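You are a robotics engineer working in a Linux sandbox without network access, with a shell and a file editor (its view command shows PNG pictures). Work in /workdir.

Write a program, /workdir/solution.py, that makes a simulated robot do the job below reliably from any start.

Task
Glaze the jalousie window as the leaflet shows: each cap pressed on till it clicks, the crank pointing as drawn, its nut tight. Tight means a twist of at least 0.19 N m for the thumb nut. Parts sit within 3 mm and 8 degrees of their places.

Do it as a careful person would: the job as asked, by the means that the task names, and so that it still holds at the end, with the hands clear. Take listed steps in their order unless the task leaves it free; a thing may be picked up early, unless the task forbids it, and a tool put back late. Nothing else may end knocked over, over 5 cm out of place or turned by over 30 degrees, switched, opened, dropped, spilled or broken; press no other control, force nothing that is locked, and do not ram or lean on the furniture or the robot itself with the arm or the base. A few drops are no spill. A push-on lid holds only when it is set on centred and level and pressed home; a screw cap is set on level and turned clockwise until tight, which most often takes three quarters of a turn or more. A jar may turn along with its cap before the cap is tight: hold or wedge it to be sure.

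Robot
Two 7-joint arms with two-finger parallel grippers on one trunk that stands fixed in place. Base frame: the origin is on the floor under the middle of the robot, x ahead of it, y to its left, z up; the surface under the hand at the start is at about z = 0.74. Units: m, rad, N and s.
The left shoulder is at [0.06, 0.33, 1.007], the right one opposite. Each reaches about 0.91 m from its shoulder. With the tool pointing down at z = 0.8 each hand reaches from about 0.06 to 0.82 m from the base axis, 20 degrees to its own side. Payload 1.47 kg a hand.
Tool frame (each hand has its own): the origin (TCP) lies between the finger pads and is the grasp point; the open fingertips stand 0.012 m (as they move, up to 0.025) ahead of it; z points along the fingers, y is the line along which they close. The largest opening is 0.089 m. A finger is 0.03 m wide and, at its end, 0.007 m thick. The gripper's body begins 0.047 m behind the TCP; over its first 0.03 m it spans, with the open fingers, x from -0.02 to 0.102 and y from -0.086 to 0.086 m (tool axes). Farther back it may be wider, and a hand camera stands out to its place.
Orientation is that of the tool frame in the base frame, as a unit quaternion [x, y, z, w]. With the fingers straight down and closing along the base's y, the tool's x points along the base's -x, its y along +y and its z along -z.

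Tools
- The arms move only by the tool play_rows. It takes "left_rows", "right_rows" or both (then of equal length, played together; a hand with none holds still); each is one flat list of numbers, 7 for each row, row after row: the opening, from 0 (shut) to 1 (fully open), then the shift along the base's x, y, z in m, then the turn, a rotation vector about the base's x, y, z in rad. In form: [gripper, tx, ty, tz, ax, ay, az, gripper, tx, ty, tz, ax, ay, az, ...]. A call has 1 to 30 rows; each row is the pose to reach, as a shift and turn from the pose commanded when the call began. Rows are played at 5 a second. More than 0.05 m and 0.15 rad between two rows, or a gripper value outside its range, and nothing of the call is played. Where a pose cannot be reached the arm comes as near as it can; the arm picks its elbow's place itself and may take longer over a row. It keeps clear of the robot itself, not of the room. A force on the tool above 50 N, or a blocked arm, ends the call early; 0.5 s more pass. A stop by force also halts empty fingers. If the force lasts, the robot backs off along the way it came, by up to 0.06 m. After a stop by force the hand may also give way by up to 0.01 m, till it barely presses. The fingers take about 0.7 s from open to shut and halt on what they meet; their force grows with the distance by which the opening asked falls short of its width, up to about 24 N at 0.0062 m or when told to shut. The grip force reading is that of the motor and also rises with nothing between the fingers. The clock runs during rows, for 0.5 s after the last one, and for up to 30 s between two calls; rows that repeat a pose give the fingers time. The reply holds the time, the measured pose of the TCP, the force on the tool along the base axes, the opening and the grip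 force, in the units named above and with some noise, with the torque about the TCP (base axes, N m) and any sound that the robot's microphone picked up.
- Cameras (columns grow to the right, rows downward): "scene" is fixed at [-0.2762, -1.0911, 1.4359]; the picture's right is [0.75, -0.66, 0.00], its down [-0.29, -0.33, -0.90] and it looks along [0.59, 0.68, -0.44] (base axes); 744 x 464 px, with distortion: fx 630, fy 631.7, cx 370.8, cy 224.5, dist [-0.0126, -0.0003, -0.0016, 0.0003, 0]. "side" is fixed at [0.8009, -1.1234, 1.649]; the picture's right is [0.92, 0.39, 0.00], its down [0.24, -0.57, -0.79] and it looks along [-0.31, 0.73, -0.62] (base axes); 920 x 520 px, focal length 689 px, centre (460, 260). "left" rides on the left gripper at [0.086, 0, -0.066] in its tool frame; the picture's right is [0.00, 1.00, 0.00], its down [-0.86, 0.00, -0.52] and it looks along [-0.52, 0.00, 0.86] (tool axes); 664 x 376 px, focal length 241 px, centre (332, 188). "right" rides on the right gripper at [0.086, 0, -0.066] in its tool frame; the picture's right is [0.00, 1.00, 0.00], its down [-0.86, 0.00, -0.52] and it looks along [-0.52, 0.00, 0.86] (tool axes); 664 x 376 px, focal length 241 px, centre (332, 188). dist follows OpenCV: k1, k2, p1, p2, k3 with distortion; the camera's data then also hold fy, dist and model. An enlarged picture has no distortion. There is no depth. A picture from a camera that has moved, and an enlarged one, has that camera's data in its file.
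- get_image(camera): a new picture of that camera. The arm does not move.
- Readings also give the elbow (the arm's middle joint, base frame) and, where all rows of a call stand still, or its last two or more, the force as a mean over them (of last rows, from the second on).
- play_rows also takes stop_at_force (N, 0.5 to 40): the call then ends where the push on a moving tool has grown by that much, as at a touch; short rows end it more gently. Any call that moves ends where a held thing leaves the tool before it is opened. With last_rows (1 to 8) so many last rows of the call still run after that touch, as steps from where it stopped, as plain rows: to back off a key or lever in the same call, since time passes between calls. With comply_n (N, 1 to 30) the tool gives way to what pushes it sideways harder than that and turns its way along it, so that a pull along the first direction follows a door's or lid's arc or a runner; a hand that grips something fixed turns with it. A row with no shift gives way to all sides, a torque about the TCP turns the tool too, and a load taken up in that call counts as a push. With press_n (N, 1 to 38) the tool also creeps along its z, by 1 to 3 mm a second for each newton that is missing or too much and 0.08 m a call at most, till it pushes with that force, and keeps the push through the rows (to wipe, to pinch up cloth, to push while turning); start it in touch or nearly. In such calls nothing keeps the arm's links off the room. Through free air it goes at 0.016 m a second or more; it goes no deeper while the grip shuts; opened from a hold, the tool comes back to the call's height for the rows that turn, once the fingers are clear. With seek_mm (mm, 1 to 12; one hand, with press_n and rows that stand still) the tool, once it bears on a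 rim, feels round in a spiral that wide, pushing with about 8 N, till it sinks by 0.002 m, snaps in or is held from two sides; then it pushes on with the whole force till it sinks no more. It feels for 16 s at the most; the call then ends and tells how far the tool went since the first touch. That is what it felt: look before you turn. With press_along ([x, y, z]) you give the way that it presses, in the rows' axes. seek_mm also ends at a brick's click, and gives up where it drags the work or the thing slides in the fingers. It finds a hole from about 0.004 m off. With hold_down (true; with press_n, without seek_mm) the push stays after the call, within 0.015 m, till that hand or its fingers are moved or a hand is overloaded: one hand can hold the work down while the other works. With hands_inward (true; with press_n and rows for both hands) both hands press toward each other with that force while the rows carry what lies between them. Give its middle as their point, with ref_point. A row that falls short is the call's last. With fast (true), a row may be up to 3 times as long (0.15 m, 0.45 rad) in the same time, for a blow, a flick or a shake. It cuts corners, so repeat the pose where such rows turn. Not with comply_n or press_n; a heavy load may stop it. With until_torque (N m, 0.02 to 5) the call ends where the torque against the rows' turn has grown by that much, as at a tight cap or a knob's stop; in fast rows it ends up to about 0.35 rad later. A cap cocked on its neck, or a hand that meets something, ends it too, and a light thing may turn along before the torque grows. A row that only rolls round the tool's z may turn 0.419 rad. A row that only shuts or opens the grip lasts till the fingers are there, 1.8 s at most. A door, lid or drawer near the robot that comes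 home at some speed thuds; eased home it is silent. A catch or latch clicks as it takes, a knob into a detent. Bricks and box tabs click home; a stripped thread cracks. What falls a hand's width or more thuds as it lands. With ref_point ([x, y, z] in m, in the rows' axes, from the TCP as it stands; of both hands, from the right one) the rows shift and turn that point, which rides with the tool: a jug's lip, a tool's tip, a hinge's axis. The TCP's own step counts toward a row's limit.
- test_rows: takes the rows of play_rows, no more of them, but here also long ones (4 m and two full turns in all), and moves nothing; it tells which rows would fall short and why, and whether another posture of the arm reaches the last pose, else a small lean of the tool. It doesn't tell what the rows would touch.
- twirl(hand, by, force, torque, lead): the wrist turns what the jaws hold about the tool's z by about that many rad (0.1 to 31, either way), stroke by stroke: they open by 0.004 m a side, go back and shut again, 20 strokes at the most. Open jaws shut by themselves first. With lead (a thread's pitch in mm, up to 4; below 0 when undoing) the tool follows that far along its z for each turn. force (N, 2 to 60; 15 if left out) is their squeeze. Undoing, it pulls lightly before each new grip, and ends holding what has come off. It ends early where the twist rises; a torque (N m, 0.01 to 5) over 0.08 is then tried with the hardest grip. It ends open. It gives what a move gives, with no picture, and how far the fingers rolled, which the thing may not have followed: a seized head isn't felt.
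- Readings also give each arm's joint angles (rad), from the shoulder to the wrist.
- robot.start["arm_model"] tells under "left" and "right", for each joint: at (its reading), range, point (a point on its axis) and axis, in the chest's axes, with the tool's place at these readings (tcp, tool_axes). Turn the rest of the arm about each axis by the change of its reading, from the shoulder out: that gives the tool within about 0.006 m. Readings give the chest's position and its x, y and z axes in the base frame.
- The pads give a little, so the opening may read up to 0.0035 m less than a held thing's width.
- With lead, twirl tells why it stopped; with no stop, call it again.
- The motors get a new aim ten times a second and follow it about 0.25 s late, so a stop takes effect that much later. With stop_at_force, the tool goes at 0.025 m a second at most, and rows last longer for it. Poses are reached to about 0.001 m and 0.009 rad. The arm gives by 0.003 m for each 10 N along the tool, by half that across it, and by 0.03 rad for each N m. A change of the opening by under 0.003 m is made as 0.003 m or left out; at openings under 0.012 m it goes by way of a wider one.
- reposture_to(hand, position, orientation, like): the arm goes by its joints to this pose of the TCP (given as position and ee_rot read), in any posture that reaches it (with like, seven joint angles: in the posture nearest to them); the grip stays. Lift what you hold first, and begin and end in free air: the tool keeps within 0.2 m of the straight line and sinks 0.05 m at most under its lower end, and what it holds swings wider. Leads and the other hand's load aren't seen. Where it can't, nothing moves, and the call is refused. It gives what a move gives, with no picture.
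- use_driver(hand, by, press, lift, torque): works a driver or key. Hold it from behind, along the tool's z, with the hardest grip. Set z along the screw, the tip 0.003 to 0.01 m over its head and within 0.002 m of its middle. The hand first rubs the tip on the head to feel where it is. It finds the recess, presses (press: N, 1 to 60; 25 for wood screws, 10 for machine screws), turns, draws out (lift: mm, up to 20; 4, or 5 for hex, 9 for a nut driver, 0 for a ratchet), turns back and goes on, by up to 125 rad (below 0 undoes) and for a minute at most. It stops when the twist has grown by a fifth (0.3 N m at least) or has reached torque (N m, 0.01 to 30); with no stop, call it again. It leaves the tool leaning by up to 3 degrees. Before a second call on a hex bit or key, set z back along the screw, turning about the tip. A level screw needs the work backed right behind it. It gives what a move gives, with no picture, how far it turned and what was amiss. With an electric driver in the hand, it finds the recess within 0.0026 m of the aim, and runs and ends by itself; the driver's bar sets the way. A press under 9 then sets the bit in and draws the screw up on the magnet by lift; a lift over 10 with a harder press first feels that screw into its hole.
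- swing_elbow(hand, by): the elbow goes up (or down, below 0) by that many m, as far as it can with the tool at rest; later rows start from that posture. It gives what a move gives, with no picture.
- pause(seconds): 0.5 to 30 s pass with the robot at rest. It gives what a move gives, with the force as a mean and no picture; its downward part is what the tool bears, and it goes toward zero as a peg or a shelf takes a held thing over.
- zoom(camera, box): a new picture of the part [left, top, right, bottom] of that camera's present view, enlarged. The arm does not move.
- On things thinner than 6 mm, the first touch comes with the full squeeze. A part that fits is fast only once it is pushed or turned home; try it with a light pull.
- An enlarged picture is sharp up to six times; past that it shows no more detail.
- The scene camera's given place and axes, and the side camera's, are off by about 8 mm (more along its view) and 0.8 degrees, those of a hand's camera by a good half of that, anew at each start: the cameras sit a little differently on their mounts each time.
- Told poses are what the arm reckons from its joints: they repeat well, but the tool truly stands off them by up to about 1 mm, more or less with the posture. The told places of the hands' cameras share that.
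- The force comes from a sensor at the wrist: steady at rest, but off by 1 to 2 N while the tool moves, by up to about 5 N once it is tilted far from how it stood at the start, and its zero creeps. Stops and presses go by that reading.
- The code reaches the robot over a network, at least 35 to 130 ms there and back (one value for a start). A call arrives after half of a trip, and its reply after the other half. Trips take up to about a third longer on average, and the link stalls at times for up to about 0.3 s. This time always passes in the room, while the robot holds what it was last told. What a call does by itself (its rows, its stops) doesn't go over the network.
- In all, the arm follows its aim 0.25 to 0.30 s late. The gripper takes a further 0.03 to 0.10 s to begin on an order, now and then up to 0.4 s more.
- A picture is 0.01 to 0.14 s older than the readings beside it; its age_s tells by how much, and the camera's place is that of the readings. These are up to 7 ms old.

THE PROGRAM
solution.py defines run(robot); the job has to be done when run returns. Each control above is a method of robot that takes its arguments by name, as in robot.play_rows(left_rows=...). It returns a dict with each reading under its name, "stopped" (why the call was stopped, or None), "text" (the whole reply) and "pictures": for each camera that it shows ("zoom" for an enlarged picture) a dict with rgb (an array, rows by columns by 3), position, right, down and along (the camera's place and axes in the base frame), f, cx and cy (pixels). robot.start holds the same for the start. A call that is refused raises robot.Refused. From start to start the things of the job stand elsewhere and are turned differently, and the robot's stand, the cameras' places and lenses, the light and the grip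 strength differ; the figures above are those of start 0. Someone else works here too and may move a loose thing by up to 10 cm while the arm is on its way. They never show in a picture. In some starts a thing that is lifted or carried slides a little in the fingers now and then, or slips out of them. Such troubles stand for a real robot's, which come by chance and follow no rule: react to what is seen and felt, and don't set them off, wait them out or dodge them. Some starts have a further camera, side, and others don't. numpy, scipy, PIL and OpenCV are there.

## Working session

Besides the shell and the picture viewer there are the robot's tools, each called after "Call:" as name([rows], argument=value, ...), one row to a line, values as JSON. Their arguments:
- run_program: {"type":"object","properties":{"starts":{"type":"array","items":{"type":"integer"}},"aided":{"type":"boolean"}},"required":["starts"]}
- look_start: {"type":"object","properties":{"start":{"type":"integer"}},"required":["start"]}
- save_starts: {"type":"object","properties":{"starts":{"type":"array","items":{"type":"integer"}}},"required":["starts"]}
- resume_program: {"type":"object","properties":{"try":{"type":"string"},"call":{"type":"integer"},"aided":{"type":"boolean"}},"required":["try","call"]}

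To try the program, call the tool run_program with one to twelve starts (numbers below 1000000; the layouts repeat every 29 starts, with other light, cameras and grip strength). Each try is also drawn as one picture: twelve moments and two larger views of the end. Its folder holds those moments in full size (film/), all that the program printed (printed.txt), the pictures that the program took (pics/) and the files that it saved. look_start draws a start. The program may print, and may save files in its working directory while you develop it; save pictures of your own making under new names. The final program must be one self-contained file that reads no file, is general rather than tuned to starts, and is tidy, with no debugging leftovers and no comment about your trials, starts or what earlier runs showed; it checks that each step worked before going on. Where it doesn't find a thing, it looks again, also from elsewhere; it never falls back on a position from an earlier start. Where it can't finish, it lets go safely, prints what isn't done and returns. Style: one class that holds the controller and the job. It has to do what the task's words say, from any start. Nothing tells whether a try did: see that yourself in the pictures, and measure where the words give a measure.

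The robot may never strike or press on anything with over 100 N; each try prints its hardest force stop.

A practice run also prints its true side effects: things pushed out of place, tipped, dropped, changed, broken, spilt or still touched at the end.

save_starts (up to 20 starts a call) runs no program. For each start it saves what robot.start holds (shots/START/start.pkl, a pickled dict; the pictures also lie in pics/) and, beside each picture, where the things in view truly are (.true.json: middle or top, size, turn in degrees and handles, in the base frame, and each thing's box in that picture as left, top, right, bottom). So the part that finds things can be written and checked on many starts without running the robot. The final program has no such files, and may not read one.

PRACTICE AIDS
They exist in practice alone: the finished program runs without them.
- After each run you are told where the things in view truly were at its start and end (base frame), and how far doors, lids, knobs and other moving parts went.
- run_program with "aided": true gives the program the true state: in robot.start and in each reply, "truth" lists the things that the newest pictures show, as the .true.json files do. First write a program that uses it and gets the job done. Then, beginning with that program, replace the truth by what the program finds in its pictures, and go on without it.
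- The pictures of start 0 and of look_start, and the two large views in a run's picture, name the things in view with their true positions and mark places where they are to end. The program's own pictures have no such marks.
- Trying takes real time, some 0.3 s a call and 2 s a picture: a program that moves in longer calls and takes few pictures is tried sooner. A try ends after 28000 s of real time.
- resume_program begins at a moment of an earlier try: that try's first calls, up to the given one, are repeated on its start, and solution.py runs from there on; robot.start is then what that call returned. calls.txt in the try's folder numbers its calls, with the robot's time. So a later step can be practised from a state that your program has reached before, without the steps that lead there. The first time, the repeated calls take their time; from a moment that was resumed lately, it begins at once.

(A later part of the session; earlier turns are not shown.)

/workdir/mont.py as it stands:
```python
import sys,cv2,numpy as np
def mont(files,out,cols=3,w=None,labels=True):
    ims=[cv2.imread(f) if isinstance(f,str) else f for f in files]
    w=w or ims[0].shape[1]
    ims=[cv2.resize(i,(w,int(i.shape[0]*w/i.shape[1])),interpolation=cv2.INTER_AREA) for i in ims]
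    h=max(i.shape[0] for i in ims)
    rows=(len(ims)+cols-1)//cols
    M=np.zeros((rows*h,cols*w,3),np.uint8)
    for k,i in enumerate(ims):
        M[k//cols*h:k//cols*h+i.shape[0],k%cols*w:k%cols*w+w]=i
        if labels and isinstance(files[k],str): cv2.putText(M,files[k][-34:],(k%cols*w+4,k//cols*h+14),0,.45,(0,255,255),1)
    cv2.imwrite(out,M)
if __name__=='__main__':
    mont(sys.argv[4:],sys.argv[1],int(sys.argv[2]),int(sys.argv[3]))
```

View /workdir/v/a.png

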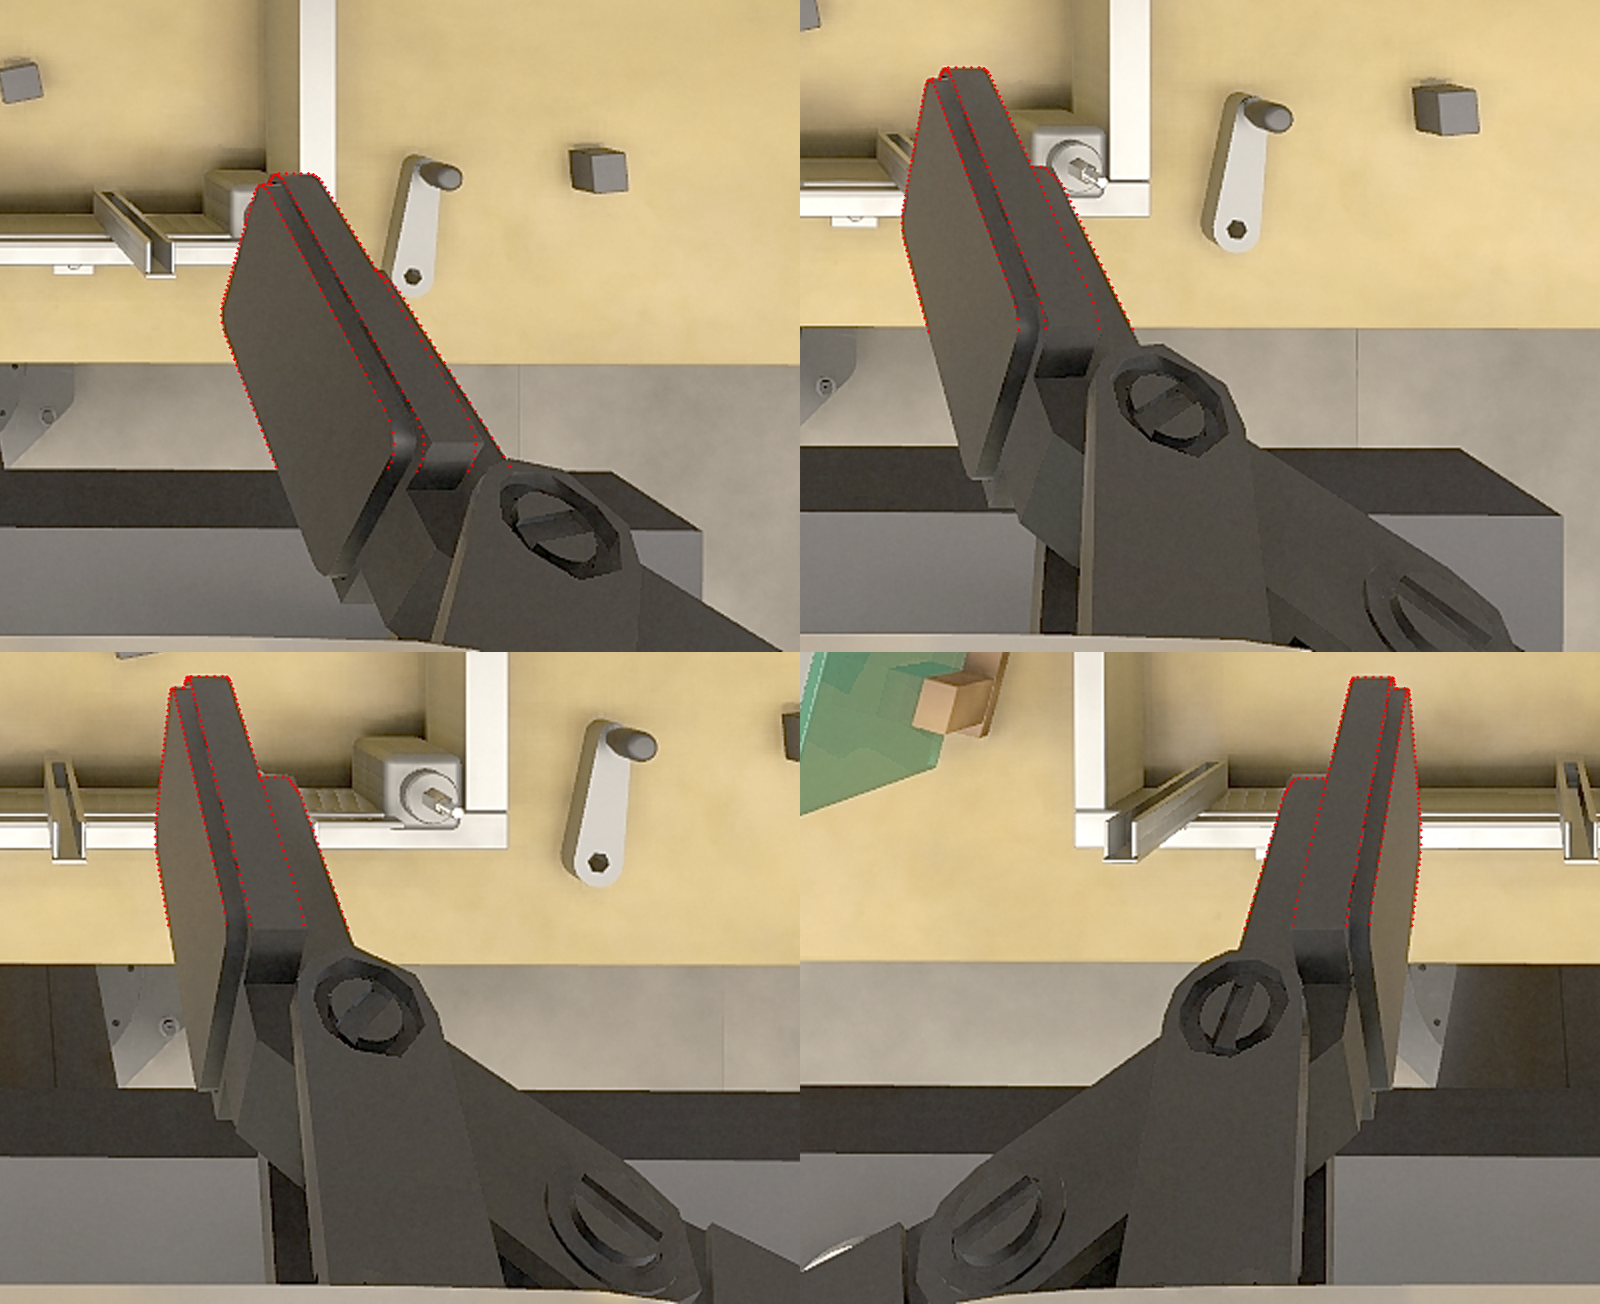

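```bash
cd /workdir; ls; ls runs; wc -l src/* *.py; nproc; free -g
```

```text
dev.py
dim.pkl
e1.py
fing.pkl
fitdim.py
fitfing.py
fitparts.py
k.pkl
lib0.py
mont.py
pics
runs
shots
solution.py
src
start0
t1.py
t2.py
t3.py
tri.py
truth.py
v
vis0.py
002_start0
003_start0
004_start0
005_start0
006_start0
007_start0
007_start1
007_start11
007_start14
007_start4
007_start7
  147 src/a_geom.py
   86 src/b_parts.py
  100 src/c_fit.py
  101 src/e_ctrl.py
   16 dev.py
   24 e1.py
   59 fitdim.py
   46 fitfing.py
   29 fitparts.py
   50 lib0.py
   14 mont.py
  458 solution.py
   16 t1.py
   30 t2.py
   31 t3.py
   15 tri.py
    6 truth.py
   41 vis0.py
 1269 total
2
               total        used        free      shared  buff/cache   available
Mem:               3           0           3           0           0           3
Swap:              0           0           0
```

```bash
cd /workdir; cat src/a_geom.py src/b_parts.py
```

```text
"""Glazes a jalousie window: slats, clip caps, crank and thumb nut, in the leaflet's order.

Everything is found by fitting solid models of the parts to the edges in the hand cameras' pictures.
The window frame also serves as the target on which both cameras are calibrated.
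"""
from itertools import product
from types import SimpleNamespace as Record

import cv2
import numpy as np
from scipy.spatial.transform import Rotation

DEG = np.pi / 180
UP = np.array([0.0, 0.0, 1.0])


# ---------------------------------------------------------------- poses (4 x 4 matrices)

def turn(x=0.0, y=0.0, z=0.0):
    return Rotation.from_rotvec([x, y, z]).as_matrix()


def pose(position=(0, 0, 0), axes=np.eye(3)):
    result = np.eye(4)
    result[:3, :3], result[:3, 3] = axes, position
    return result


def shift(x=0.0, y=0.0, z=0.0):
    return pose((x, y, z))


def flat(x, y, z, yaw):
    return pose((x, y, z), turn(z=yaw))


def twist(six):
    return pose(six[:3], turn(*six[3:]))


def inverse(frame):
    return pose(-frame[:3, :3].T @ frame[:3, 3], frame[:3, :3].T)


def apply(frame, points):
    return np.asarray(points) @ frame[:3, :3].T + frame[:3, 3]


def yaw_of(frame):
    return np.arctan2(frame[1, 0], frame[0, 0])


def lean_of(frame):
    return np.arccos(min(1.0, abs(frame[2, 2])))


def wrap(angle, period=2 * np.pi):
    return (angle + period / 2) % period - period / 2


def unit(vectors):
    return vectors / np.maximum(np.linalg.norm(vectors, axis=-1, keepdims=True), 1e-12)


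def rotation_between(start, goal):
    return Rotation.from_matrix(goal[:3, :3] @ start[:3, :3].T).as_rotvec()


def between(start, goal, part):
    return pose(start[:3, 3] + part * (goal[:3, 3] - start[:3, 3]),
                turn(*part * rotation_between(start, goal)) @ start[:3, :3])


# ---------------------------------------------------------------- solid models

def loft(bottom, top):
    """The convex solid between two rings of corners."""
    bottom, top = np.array(bottom, float), np.array(top, float)
    middle = np.vstack([bottom, top]).mean(0)
    normals = np.vstack([np.cross(np.roll(bottom, -1, 0) - bottom, top - bottom),
                         np.cross(bottom[1] - bottom[0], bottom[2] - bottom[1]),
                         np.cross(top[1] - top[0], top[2] - top[1])])
    anchors = np.vstack([bottom, bottom[0], top[0]])
    normals = unit(normals) * np.sign(((anchors - middle) * normals).sum(1))[:, None]
    return Record(bottom=bottom, top=top, normals=normals, offsets=(normals * anchors).sum(1))


def rectangle(xs, ys, z):
    return [(xs[0], ys[0], z), (xs[1], ys[0], z), (xs[1], ys[1], z), (xs[0], ys[1], z)]


def circle(x, y, z, radius, corners=16, phase=0.0):
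    angles = phase + 2 * np.pi * np.arange(corners) / corners
    return np.c_[x + radius * np.cos(angles), y + radius * np.sin(angles), np.full(corners, z)]


def block(xs, ys, zs):
    return loft(rectangle(xs, ys, zs[0]), rectangle(xs, ys, zs[1]))


def rod(x, y, zs, radius, corners=16, phase=0.0):
    return loft(circle(x, y, zs[0], radius, corners, phase), circle(x, y, zs[1], radius, corners, phase))


def moved(frame, solids):
    return [loft(apply(frame, s.bottom), apply(frame, s.top)) for s in solids]


def depth_outside(solid, points):
    """How far each point lies outside the solid's faces (below zero inside it)."""
    return (points @ solid.normals.T - solid.offsets).max(-1)


def model(solids, spacing, lines=(), most=24):
    """Samples along the edges of solids, and along further lines (ring, normal) drawn on them."""
    edges = []
    for index, s in enumerate(solids):
        n = len(s.bottom)
        for i in range(n):
            j = (i + 1) % n
            edges += [(s.bottom[i], s.bottom[j], s.normals[i], s.normals[n], index),
                      (s.top[i], s.top[j], s.normals[i], s.normals[n + 1], index),
                      (s.bottom[j], s.top[j], s.normals[i], s.normals[j], index)]
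    for ring, normal in lines:
        edges += [(a, b, normal, normal, -1) for a, b in zip(ring, np.roll(ring, -1, 0))]
    rows = []
    for a, b, left, right, index in edges:
        length = np.linalg.norm(b - a)
        count = min(most, int(length / spacing + 0.7))
        rows += [[*(a + (b - a) * (k + 0.5) / count), *(b - a) / length, *left, *right, index] for k in range(count)]
    rows = np.array(rows)
    for index, s in enumerate(solids):
        rows = rows[(depth_outside(s, rows[:, :3]) > 1e-4) | np.isin(rows[:, 12], (index, -1))]
    left, right = rows[:, 6:9], rows[:, 9:12]
    return Record(solids=solids, points=rows[:, :3], tangents=rows[:, 3:6], left=left, right=right,
                  crease=((left * right).sum(1) < 0.6) | (rows[:, 12] < 0))


def blocked(points, eye, solids):
    """Which of the points have a solid between them and the eye."""
    hit = np.zeros(len(points), bool)
    for s in solids:
        at_point = points @ s.normals.T - s.offsets + 1.5e-4
        rate = s.normals @ eye - s.offsets + 1.5e-4 - at_point
        crossing = -at_point / np.where(abs(rate) < 1e-12, 1e-12, rate)
        hit |= np.where(rate < 0, crossing, 0).max(1, initial=0) < np.where(rate >= 0, crossing, 1).min(1, initial=1)
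    return hit


# ---------------------------------------------------------------- the hand

FINGERS_DOWN = np.diag([-1.0, 1.0, -1.0])
CAMERA_MOUNT = pose((0.0864, 0.0, -0.0662), Rotation.from_matrix(
    [[0, -0.8562, -0.5167], [1, 0, 0], [0, -0.5167, 0.8562]]).as_matrix())
CAMERA_SLANT = 31.1 * DEG
WIDEST = 0.0889
SIDE = {"left": 1, "right": -1}
OTHER = {"left": "right", "right": "left"}
ARM_STRETCH = 0.640


def tip_of(opening):
    """How far the fingertips stand ahead of the TCP."""
    return 0.0115 + np.sqrt(0.055 ** 2 - (opening / 2 - 0.009) ** 2) - 0.042


def finger_solids(opening, grow=0.0):
    """Boxes round the fingers and their links, in the tool frame."""
    tip, face, solids = tip_of(opening), opening / 2, []
    for s in (-1, 1):
        for half, inner, outer, back, front in ((0.016, 0.0, 0.007, 0.041, 0.0), (0.008, 0.007, 0.014, 0.041, 0.009),
                                                (0.018, 0.003, 0.019, 0.054, 0.038)):
            solids.append(block((-half - grow, half + grow), (s * (face + inner - grow), s * (face + outer + grow)),
                                (tip - back - grow, tip - front + grow)))
        solids.append(loft(rectangle((-0.018 - grow, 0.018 + grow), (s * 0.012, s * 0.06), -0.076),
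                           rectangle((-0.018 - grow, 0.018 + grow), (s * (face + 0.003 - grow), s * (face + 0.02 + grow)),
                                     tip - 0.046)))
        solids.append(loft(rectangle((-0.009 - grow, 0.009 + grow), (s * (face + 0.005), s * (face + 0.036 + grow)), tip - 0.062),
                           rectangle((-0.009 - grow, 0.009 + grow), (s * (face + 0.005), s * (face + 0.017 + grow)), tip - 0.038)))
    return solids


def upright(heading, pitch=0.0):
    """Tool axes with the camera's side toward heading and the fingers pitched toward that side."""
    return turn(z=heading - np.pi) @ turn(y=pitch) @ FINGERS_DOWN


def lean_and_spin(axes):
    """Splits tool axes into a lean from the vertical (rotation vector) and a spin about the vertical."""
    swing = np.cross(-UP, axes[:, 2])
    lean = unit(swing) * np.arctan2(np.linalg.norm(swing), -axes[2, 2])
    return lean, yaw_of(turn(*-lean) @ axes @ FINGERS_DOWN)


# ---------------------------------------------------------------- the parts

FRAME_HALF = (0.132, 0.220)
SLOTS = 0.1653 - 0.0891 * np.arange(4)
CLIP_X, CLIP_TOP = 0.106, 0.1216
SPINDLE = np.array([-0.1051, -0.1801])
COLLAR_TOP, SPINDLE_TOP = 0.0551, 0.0808


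def clip_solids(side, y):
    """One U channel with its chamfered mouth."""
    lip, back, walls = CLIP_TOP - 0.004, (side * 0.111, side * 0.1141), (side * 0.098, side * 0.111)
    across = (y - 0.0065, y + 0.0065)
    solids = [block(back, across, (0.006, lip)),
              loft(rectangle(back, across, lip), rectangle((side * 0.1126, side * 0.1138), across, CLIP_TOP))]
    for s in (-1, 1):
        wall, rim = (y + s * 0.0035, y + s * 0.0065), (y + s * 0.005, y + s * 0.0063)
        solids += [block(walls, wall, (0.006, lip)), loft(rectangle(walls, wall, lip), rectangle(walls, rim, CLIP_TOP))]
    return solids


def bar_solids():
    solids = [block((-0.116, 0.116), (-0.220, -0.2003), (0, 0.0443)), block((-0.116, 0.116), (0.2055, 0.220), (0, 0.0443))]
    for s in (-1, 1):
        solids += [block((s * 0.116, s * 0.132), (-0.220, 0.220), (0, 0.0443)),
                   block((s * 0.1138, s * 0.1166), (-0.167, 0.180), (0.049, 0.058))]
    return solids


def spindle_solids():
    x, y = SPINDLE
    return [rod(x, y, (0.048, COLLAR_TOP), 0.012, 24), rod(x, y, (COLLAR_TOP, 0.063), 0.0052, 6),
            rod(x, y, (0.063, SPINDLE_TOP - 0.0015), 0.003),
            loft(circle(x, y, SPINDLE_TOP - 0.0015, 0.003), circle(x, y, SPINDLE_TOP, 0.002))]


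GEARBOX = block(SPINDLE[0] + np.array([-0.017, 0.017]), SPINDLE[1] + np.array([-0.017, 0.017]), (0, 0.048))
FRAME = model(bar_solids() + spindle_solids() + [s for side in (-1, 1) for y in SLOTS for s in clip_solids(side, y)],
              0.006, most=40)
```

```bash
cd /workdir; cat src/c_fit.py src/e_ctrl.py; cat dev.py
```

```text
# ---------------------------------------------------------------- pictures and edge fits

def make_view(picture, mount_error, opening=None):
    """A picture with its camera; mount_error is the calibrated correction of the camera's place."""
    told = pose(picture["position"],
                Rotation.from_matrix(np.c_[picture["right"], picture["down"], picture["along"]]).as_matrix())
    rgb = np.asarray(picture["rgb"])
    tool = told @ inverse(CAMERA_MOUNT)
    return Record(rgb=rgb, smooth=cv2.GaussianBlur(np.sqrt(255.0 * rgb.astype(np.float32)), (0, 0), 0.8),
                  told=told, camera=told @ twist(mount_error), tool=tool, f=picture["f"],
                  centre=np.array([picture["cx"], picture["cy"]]) - 0.5, opening=opening,
                  screens=[] if opening is None else moved(tool, finger_solids(opening, 0.003)))


def project(view, points, camera=None):
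    local = apply(inverse(view.camera if camera is None else camera), points)
    return local[..., :2] / np.maximum(local[..., 2:], 1e-3) * view.f + view.centre


def on_level(view, pixels, z):
    """Where the rays through these pixels meet the level z."""
    slopes = (np.asarray(pixels, float) - view.centre) / view.f
    rays = np.concatenate([slopes, np.ones_like(slopes[..., :1])], -1) @ view.camera[:3, :3].T
    return view.camera[:3, 3] + rays * (z - view.camera[2, 3]) / np.minimum(rays[..., 2:], -1e-3)


def in_picture(view, pixels, margin=4):
    return ((pixels > margin) & (pixels < np.array(view.rgb.shape[1::-1]) - 1 - margin)).all(-1)


def visible(view, shape, place, screens=()):
    """The indices of the edge samples that show in the picture."""
    eye = apply(inverse(place), view.camera[:3, 3])
    sight = unit(eye - shape.points)
    left, right = (sight * shape.left).sum(1), (sight * shape.right).sum(1)
    seen = (left * right < 0) | (shape.crease & (np.minimum(left, right) > 0))
    index = np.flatnonzero(seen & in_picture(view, project(view, apply(place, shape.points))))
    index = index[~blocked(shape.points[index], eye, shape.solids)]
    return index[~blocked(apply(place, shape.points[index]), view.camera[:3, 3], [*view.screens, *screens])]


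def edge_probe(view, shape, place, reach, screens=()):
    """Scans across each visible edge, reach metres to both sides, and keeps the contrast along the scan."""
    index = visible(view, shape, place, screens)
    if len(index) < 3:
        return None
    points = apply(place, shape.points[index])
    pixels = project(view, points)
    along = unit(project(view, points + 1e-4 * shape.tangents[index] @ place[:3, :3].T) - pixels)
    across = np.c_[-along[:, 1], along[:, 0]]
    scale = view.f / apply(inverse(view.camera), points)[:, 2]
    half = int(2 * np.clip(reach * np.median(scale), 2.5, 60)) + 2
    steps = np.arange(-half, half + 1) / 2
    colours = 0
    for side in (-2, -1, 0, 1, 2):
        at = (pixels[:, None] + across[:, None] * steps[:, None] + side * along[:, None]).astype(np.float32)
        colours = colours + cv2.remap(view.smooth, at[..., 0], at[..., 1], cv2.INTER_LINEAR,
                                      borderMode=cv2.BORDER_REPLICATE) / 5
    contrast = np.linalg.norm(colours[:, 2:] - colours[:, :-2], axis=2)
    before, here, after = contrast[:, :-2], contrast[:, 1:-1], contrast[:, 2:]
    floor = max(1.5, 2.5 * np.percentile(contrast, 25))
    strength = np.where((here >= before) & (here > after), np.clip(here - floor, 0, None), 0)
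    offsets = steps[2:-2] + 0.25 * np.clip((after - before) / np.maximum(2 * here - before - after, 1e-6), -1, 1)
    best = np.argsort(-strength, axis=1)[:, :6]
    strength = np.take_along_axis(strength, best, 1)
    return Record(view=view, index=index, points=shape.points[index], pixels=pixels, across=across, scale=scale,
                  offsets=np.take_along_axis(offsets, best, 1), strength=strength / (strength + 4))


def edge_shift(probe, place, camera=None):
    """How many pixels each sample lies across its edge from where it was probed."""
    return ((project(probe.view, apply(place, probe.points), camera) - probe.pixels) * probe.across).sum(1)


def edge_match(probe, shifts, tolerance):
    """For each sample, the miss in pixels to its likeliest edge in the picture, the spread allowed and the merit."""
    spread = np.maximum(tolerance * probe.scale, 0.6)
    miss = shifts[..., None] - probe.offsets
    merit = probe.strength / (1 + (miss / spread[:, None]) ** 2) ** 2
    best = merit.argmax(-1)[..., None]
    return np.take_along_axis(miss, best, -1)[..., 0], spread, merit.max(-1)


def solve(shifts_at, probes, values, sigmas, tolerances, centre=None):
    """Robust Gauss-Newton fit of values to the probed edges; sigmas tie the values to centre."""
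    values, sigmas = np.array(values, float), np.asarray(sigmas, float)
    centre = np.zeros(len(values)) if centre is None else centre
    base = np.concatenate(shifts_at(values))
    slopes = np.array([np.concatenate(shifts_at(values + 1e-5 * e)) - base for e in np.eye(len(values))]).T / 1e-5
    cuts = np.cumsum([len(p.points) for p in probes])[:-1]
    step = np.zeros(len(values))
    for tolerance in np.repeat(tolerances, 4):
        matches = [edge_match(p, s, tolerance) for p, s in zip(probes, np.split(base + slopes @ step, cuts))]
        miss, spread, merit = (np.concatenate(m) for m in zip(*matches))
        weight = 0.2 * merit / spread ** 2
        normal = slopes.T @ (slopes * weight[:, None]) + np.diag(sigmas ** -2)
        step -= np.linalg.solve(normal, slopes.T @ (weight * miss) + (values + step - centre) / sigmas ** 2)
    return values + step, merit.mean()


# ---------------------------------------------------------------- the controller and the job

class Trouble(Exception):
    """A step went wrong in a way that the step itself cannot mend."""


class Glazier:
    def __init__(self, robot):
        self.robot = robot
        self.reading = robot.start
        self.grip = {hand: 1.0 for hand in SIDE}
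        self.mount_error = {hand: np.zeros(6) for hand in SIDE}
        chest = np.array(robot.start["chest position"])
        self.shoulder = {hand: chest + robot.start["arm_model"][hand]["point"][1] for hand in SIDE}
        self.table = 0.74

    # ------------------------------------------------------------ readings and moves

    def tool(self, hand):
        return pose(self.reading[hand + "_position"], Rotation.from_quat(self.reading[hand + "_ee_rot"]).as_matrix())

    def opening(self, hand):
        return self.reading[hand + "_grip_width"]

    def force(self, hand):
        return np.array(self.reading[hand + "_force"])

    def wrist_roll(self, hand, tool):
        """Roughly what the last joint reads at this pose."""
        away = tool[:3, 3] - 0.2 * tool[:3, 2] - self.shoulder[hand]
        return wrap(SIDE[hand] * (lean_and_spin(tool[:3, :3])[1] - np.arctan2(away[1], away[0])) - np.pi)

    def stretch(self, hand, tool):
        """The least distance from the shoulder to the wrist at this pose."""
        away = tool[:3, 3] - 0.247 * tool[:3, 2] - self.shoulder[hand]
        along = away @ tool[:3, 2]
        return np.hypot(along, np.sqrt(away @ away - along ** 2) - 0.076)

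    def rows_to(self, hand, goals, step=0.045):
        """The poses, one a row, that lead through goals without winding the wrist past its stop."""
        here, poses = self.tool(hand), []
        joint = self.reading[hand + "_joint angles"][6]
        roll = joint + wrap(self.wrist_roll(hand, here) - joint)
        for goal in goals:
            (lean0, spin0), (lean1, spin1) = lean_and_spin(here[:3, :3]), lean_and_spin(goal[:3, :3])
            spin = wrap(spin1 - spin0)
            goal_roll = roll + wrap(self.wrist_roll(hand, goal) - roll)
            if abs(spin) > 0.3:
                goal_roll = self.wrist_roll(hand, goal)
                spin += 2 * np.pi * np.round((SIDE[hand] * (goal_roll - roll) - spin) / (2 * np.pi))
            way = goal[:3, 3] - here[:3, 3]
            count = 1 + int(max(np.linalg.norm(way) / step, (abs(spin) + np.linalg.norm(lean1 - lean0)) * 0.32 / step))
            for part in np.arange(1, count + 1) / count:
                poses.append(pose(here[:3, 3] + part * way, turn(*lean0 + part * (lean1 - lean0))
                                  @ turn(z=spin0 + part * spin) @ FINGERS_DOWN))
            here, roll = goal, goal_roll
        return poses

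    def play(self, hand, poses, **options):
        """Plays up to 20 poses as rows from where the tool stands; returns why the call stopped, or None."""
        here = self.tool(hand)
        rows = [[self.grip[hand], *(p[:3, 3] - here[:3, 3]), *rotation_between(here, p)] for p in poses]
        self.reading = self.robot.play_rows(**{hand + "_rows": np.ravel(rows).tolist()}, **options)
        return self.reading["stopped"]

    def move(self, hand, *goals, step=0.045, **options):
        poses = self.rows_to(hand, goals, step)
        for first in range(0, len(poses), 20):
            if self.play(hand, poses[first:first + 20], **options):
                break
        return self.reading["stopped"]

    def set_grip(self, hand, opening):
        self.grip[hand] = float(np.clip(opening / WIDEST, 0, 1))
        self.play(hand, [self.tool(hand)])

    # ------------------------------------------------------------ cameras

    def look(self, hand, points=None, least=1.0):
        """A picture of the hand's camera, enlarged round points if they are given."""
        box = [0, 0, 664, 376]
        if points is not None:
            camera = self.tool(hand) @ CAMERA_MOUNT @ twist(self.mount_error[hand])
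            pixels = project(Record(camera=camera, f=241.4, centre=np.array([332, 188])), points)
            middle, size = (pixels.max(0) + pixels.min(0)) / 2, np.array([664, 376])
            half = size / 2 * np.clip((np.ptp(pixels, axis=0) / size).max(), 1 / 6, 1 / least)
            middle = np.clip(middle, half, size - half)
            box = [*(middle - half), *(middle + half)]
        if box[2] - box[0] > 640:
            picture = self.robot.get_image(camera=hand)["pictures"][hand]
        else:
            picture = self.robot.zoom(camera=hand, box=[round(float(b), 1) for b in box])["pictures"]["zoom"]
        return make_view(picture, self.mount_error[hand], self.opening(hand))

    @staticmethod
    def camera_pose(eye, heading=0.0, slant=0.0):
        """The tool pose that puts the camera at eye, looking down and by slant away from heading."""
        axes = upright(heading, CAMERA_SLANT - slant)
        return pose(eye - axes @ CAMERA_MOUNT[:3, 3], axes)
import json,glob,sys,pickle,os
for f in sorted(glob.glob('/workdir/src/[a-d]_*.py')): exec(compile(open(f).read(),f,'exec'))
from mont import mont
np.set_printoptions(precision=4,suppress=True,linewidth=200)
def loadpic(f):
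    c=json.load(open(f.replace('.png','.json'))); c['rgb']=cv2.imread(f)[...,::-1].copy(); return c
def overlay(v,items,scale=1,gamma=.8):
    im=(255*(v.rgb[...,::-1]/255.)**gamma).astype('uint8'); im=cv2.resize(im,None,fx=scale,fy=scale,interpolation=cv2.INTER_CUBIC)
    for m,T in items:
        i=visible(v,m,T)
        for u in project(v,apply(T,m.points[i])): cv2.circle(im,tuple((((u+.5)*scale-.5)*16).astype(int)),14,(0,0,255),-1,cv2.LINE_AA,4)
    return im
def view_of(d,k=np.zeros(6)):
    t=d['told'];return make_view(dict(rgb=d['rgb'],position=t[:3,3],right=t[:3,0],down=t[:3,1],along=t[:3,2],f=d['f'],cx=d['centre'][0]+.5,cy=d['centre'][1]+.5),k,d['opening'])
def loadlog(r): return pickle.load(open(f'/workdir/runs/{r}/log.pkl','rb'))
def bgr(d,g=1.): return (255*(d['rgb'][...,::-1]/255.)**g).astype('uint8')
```

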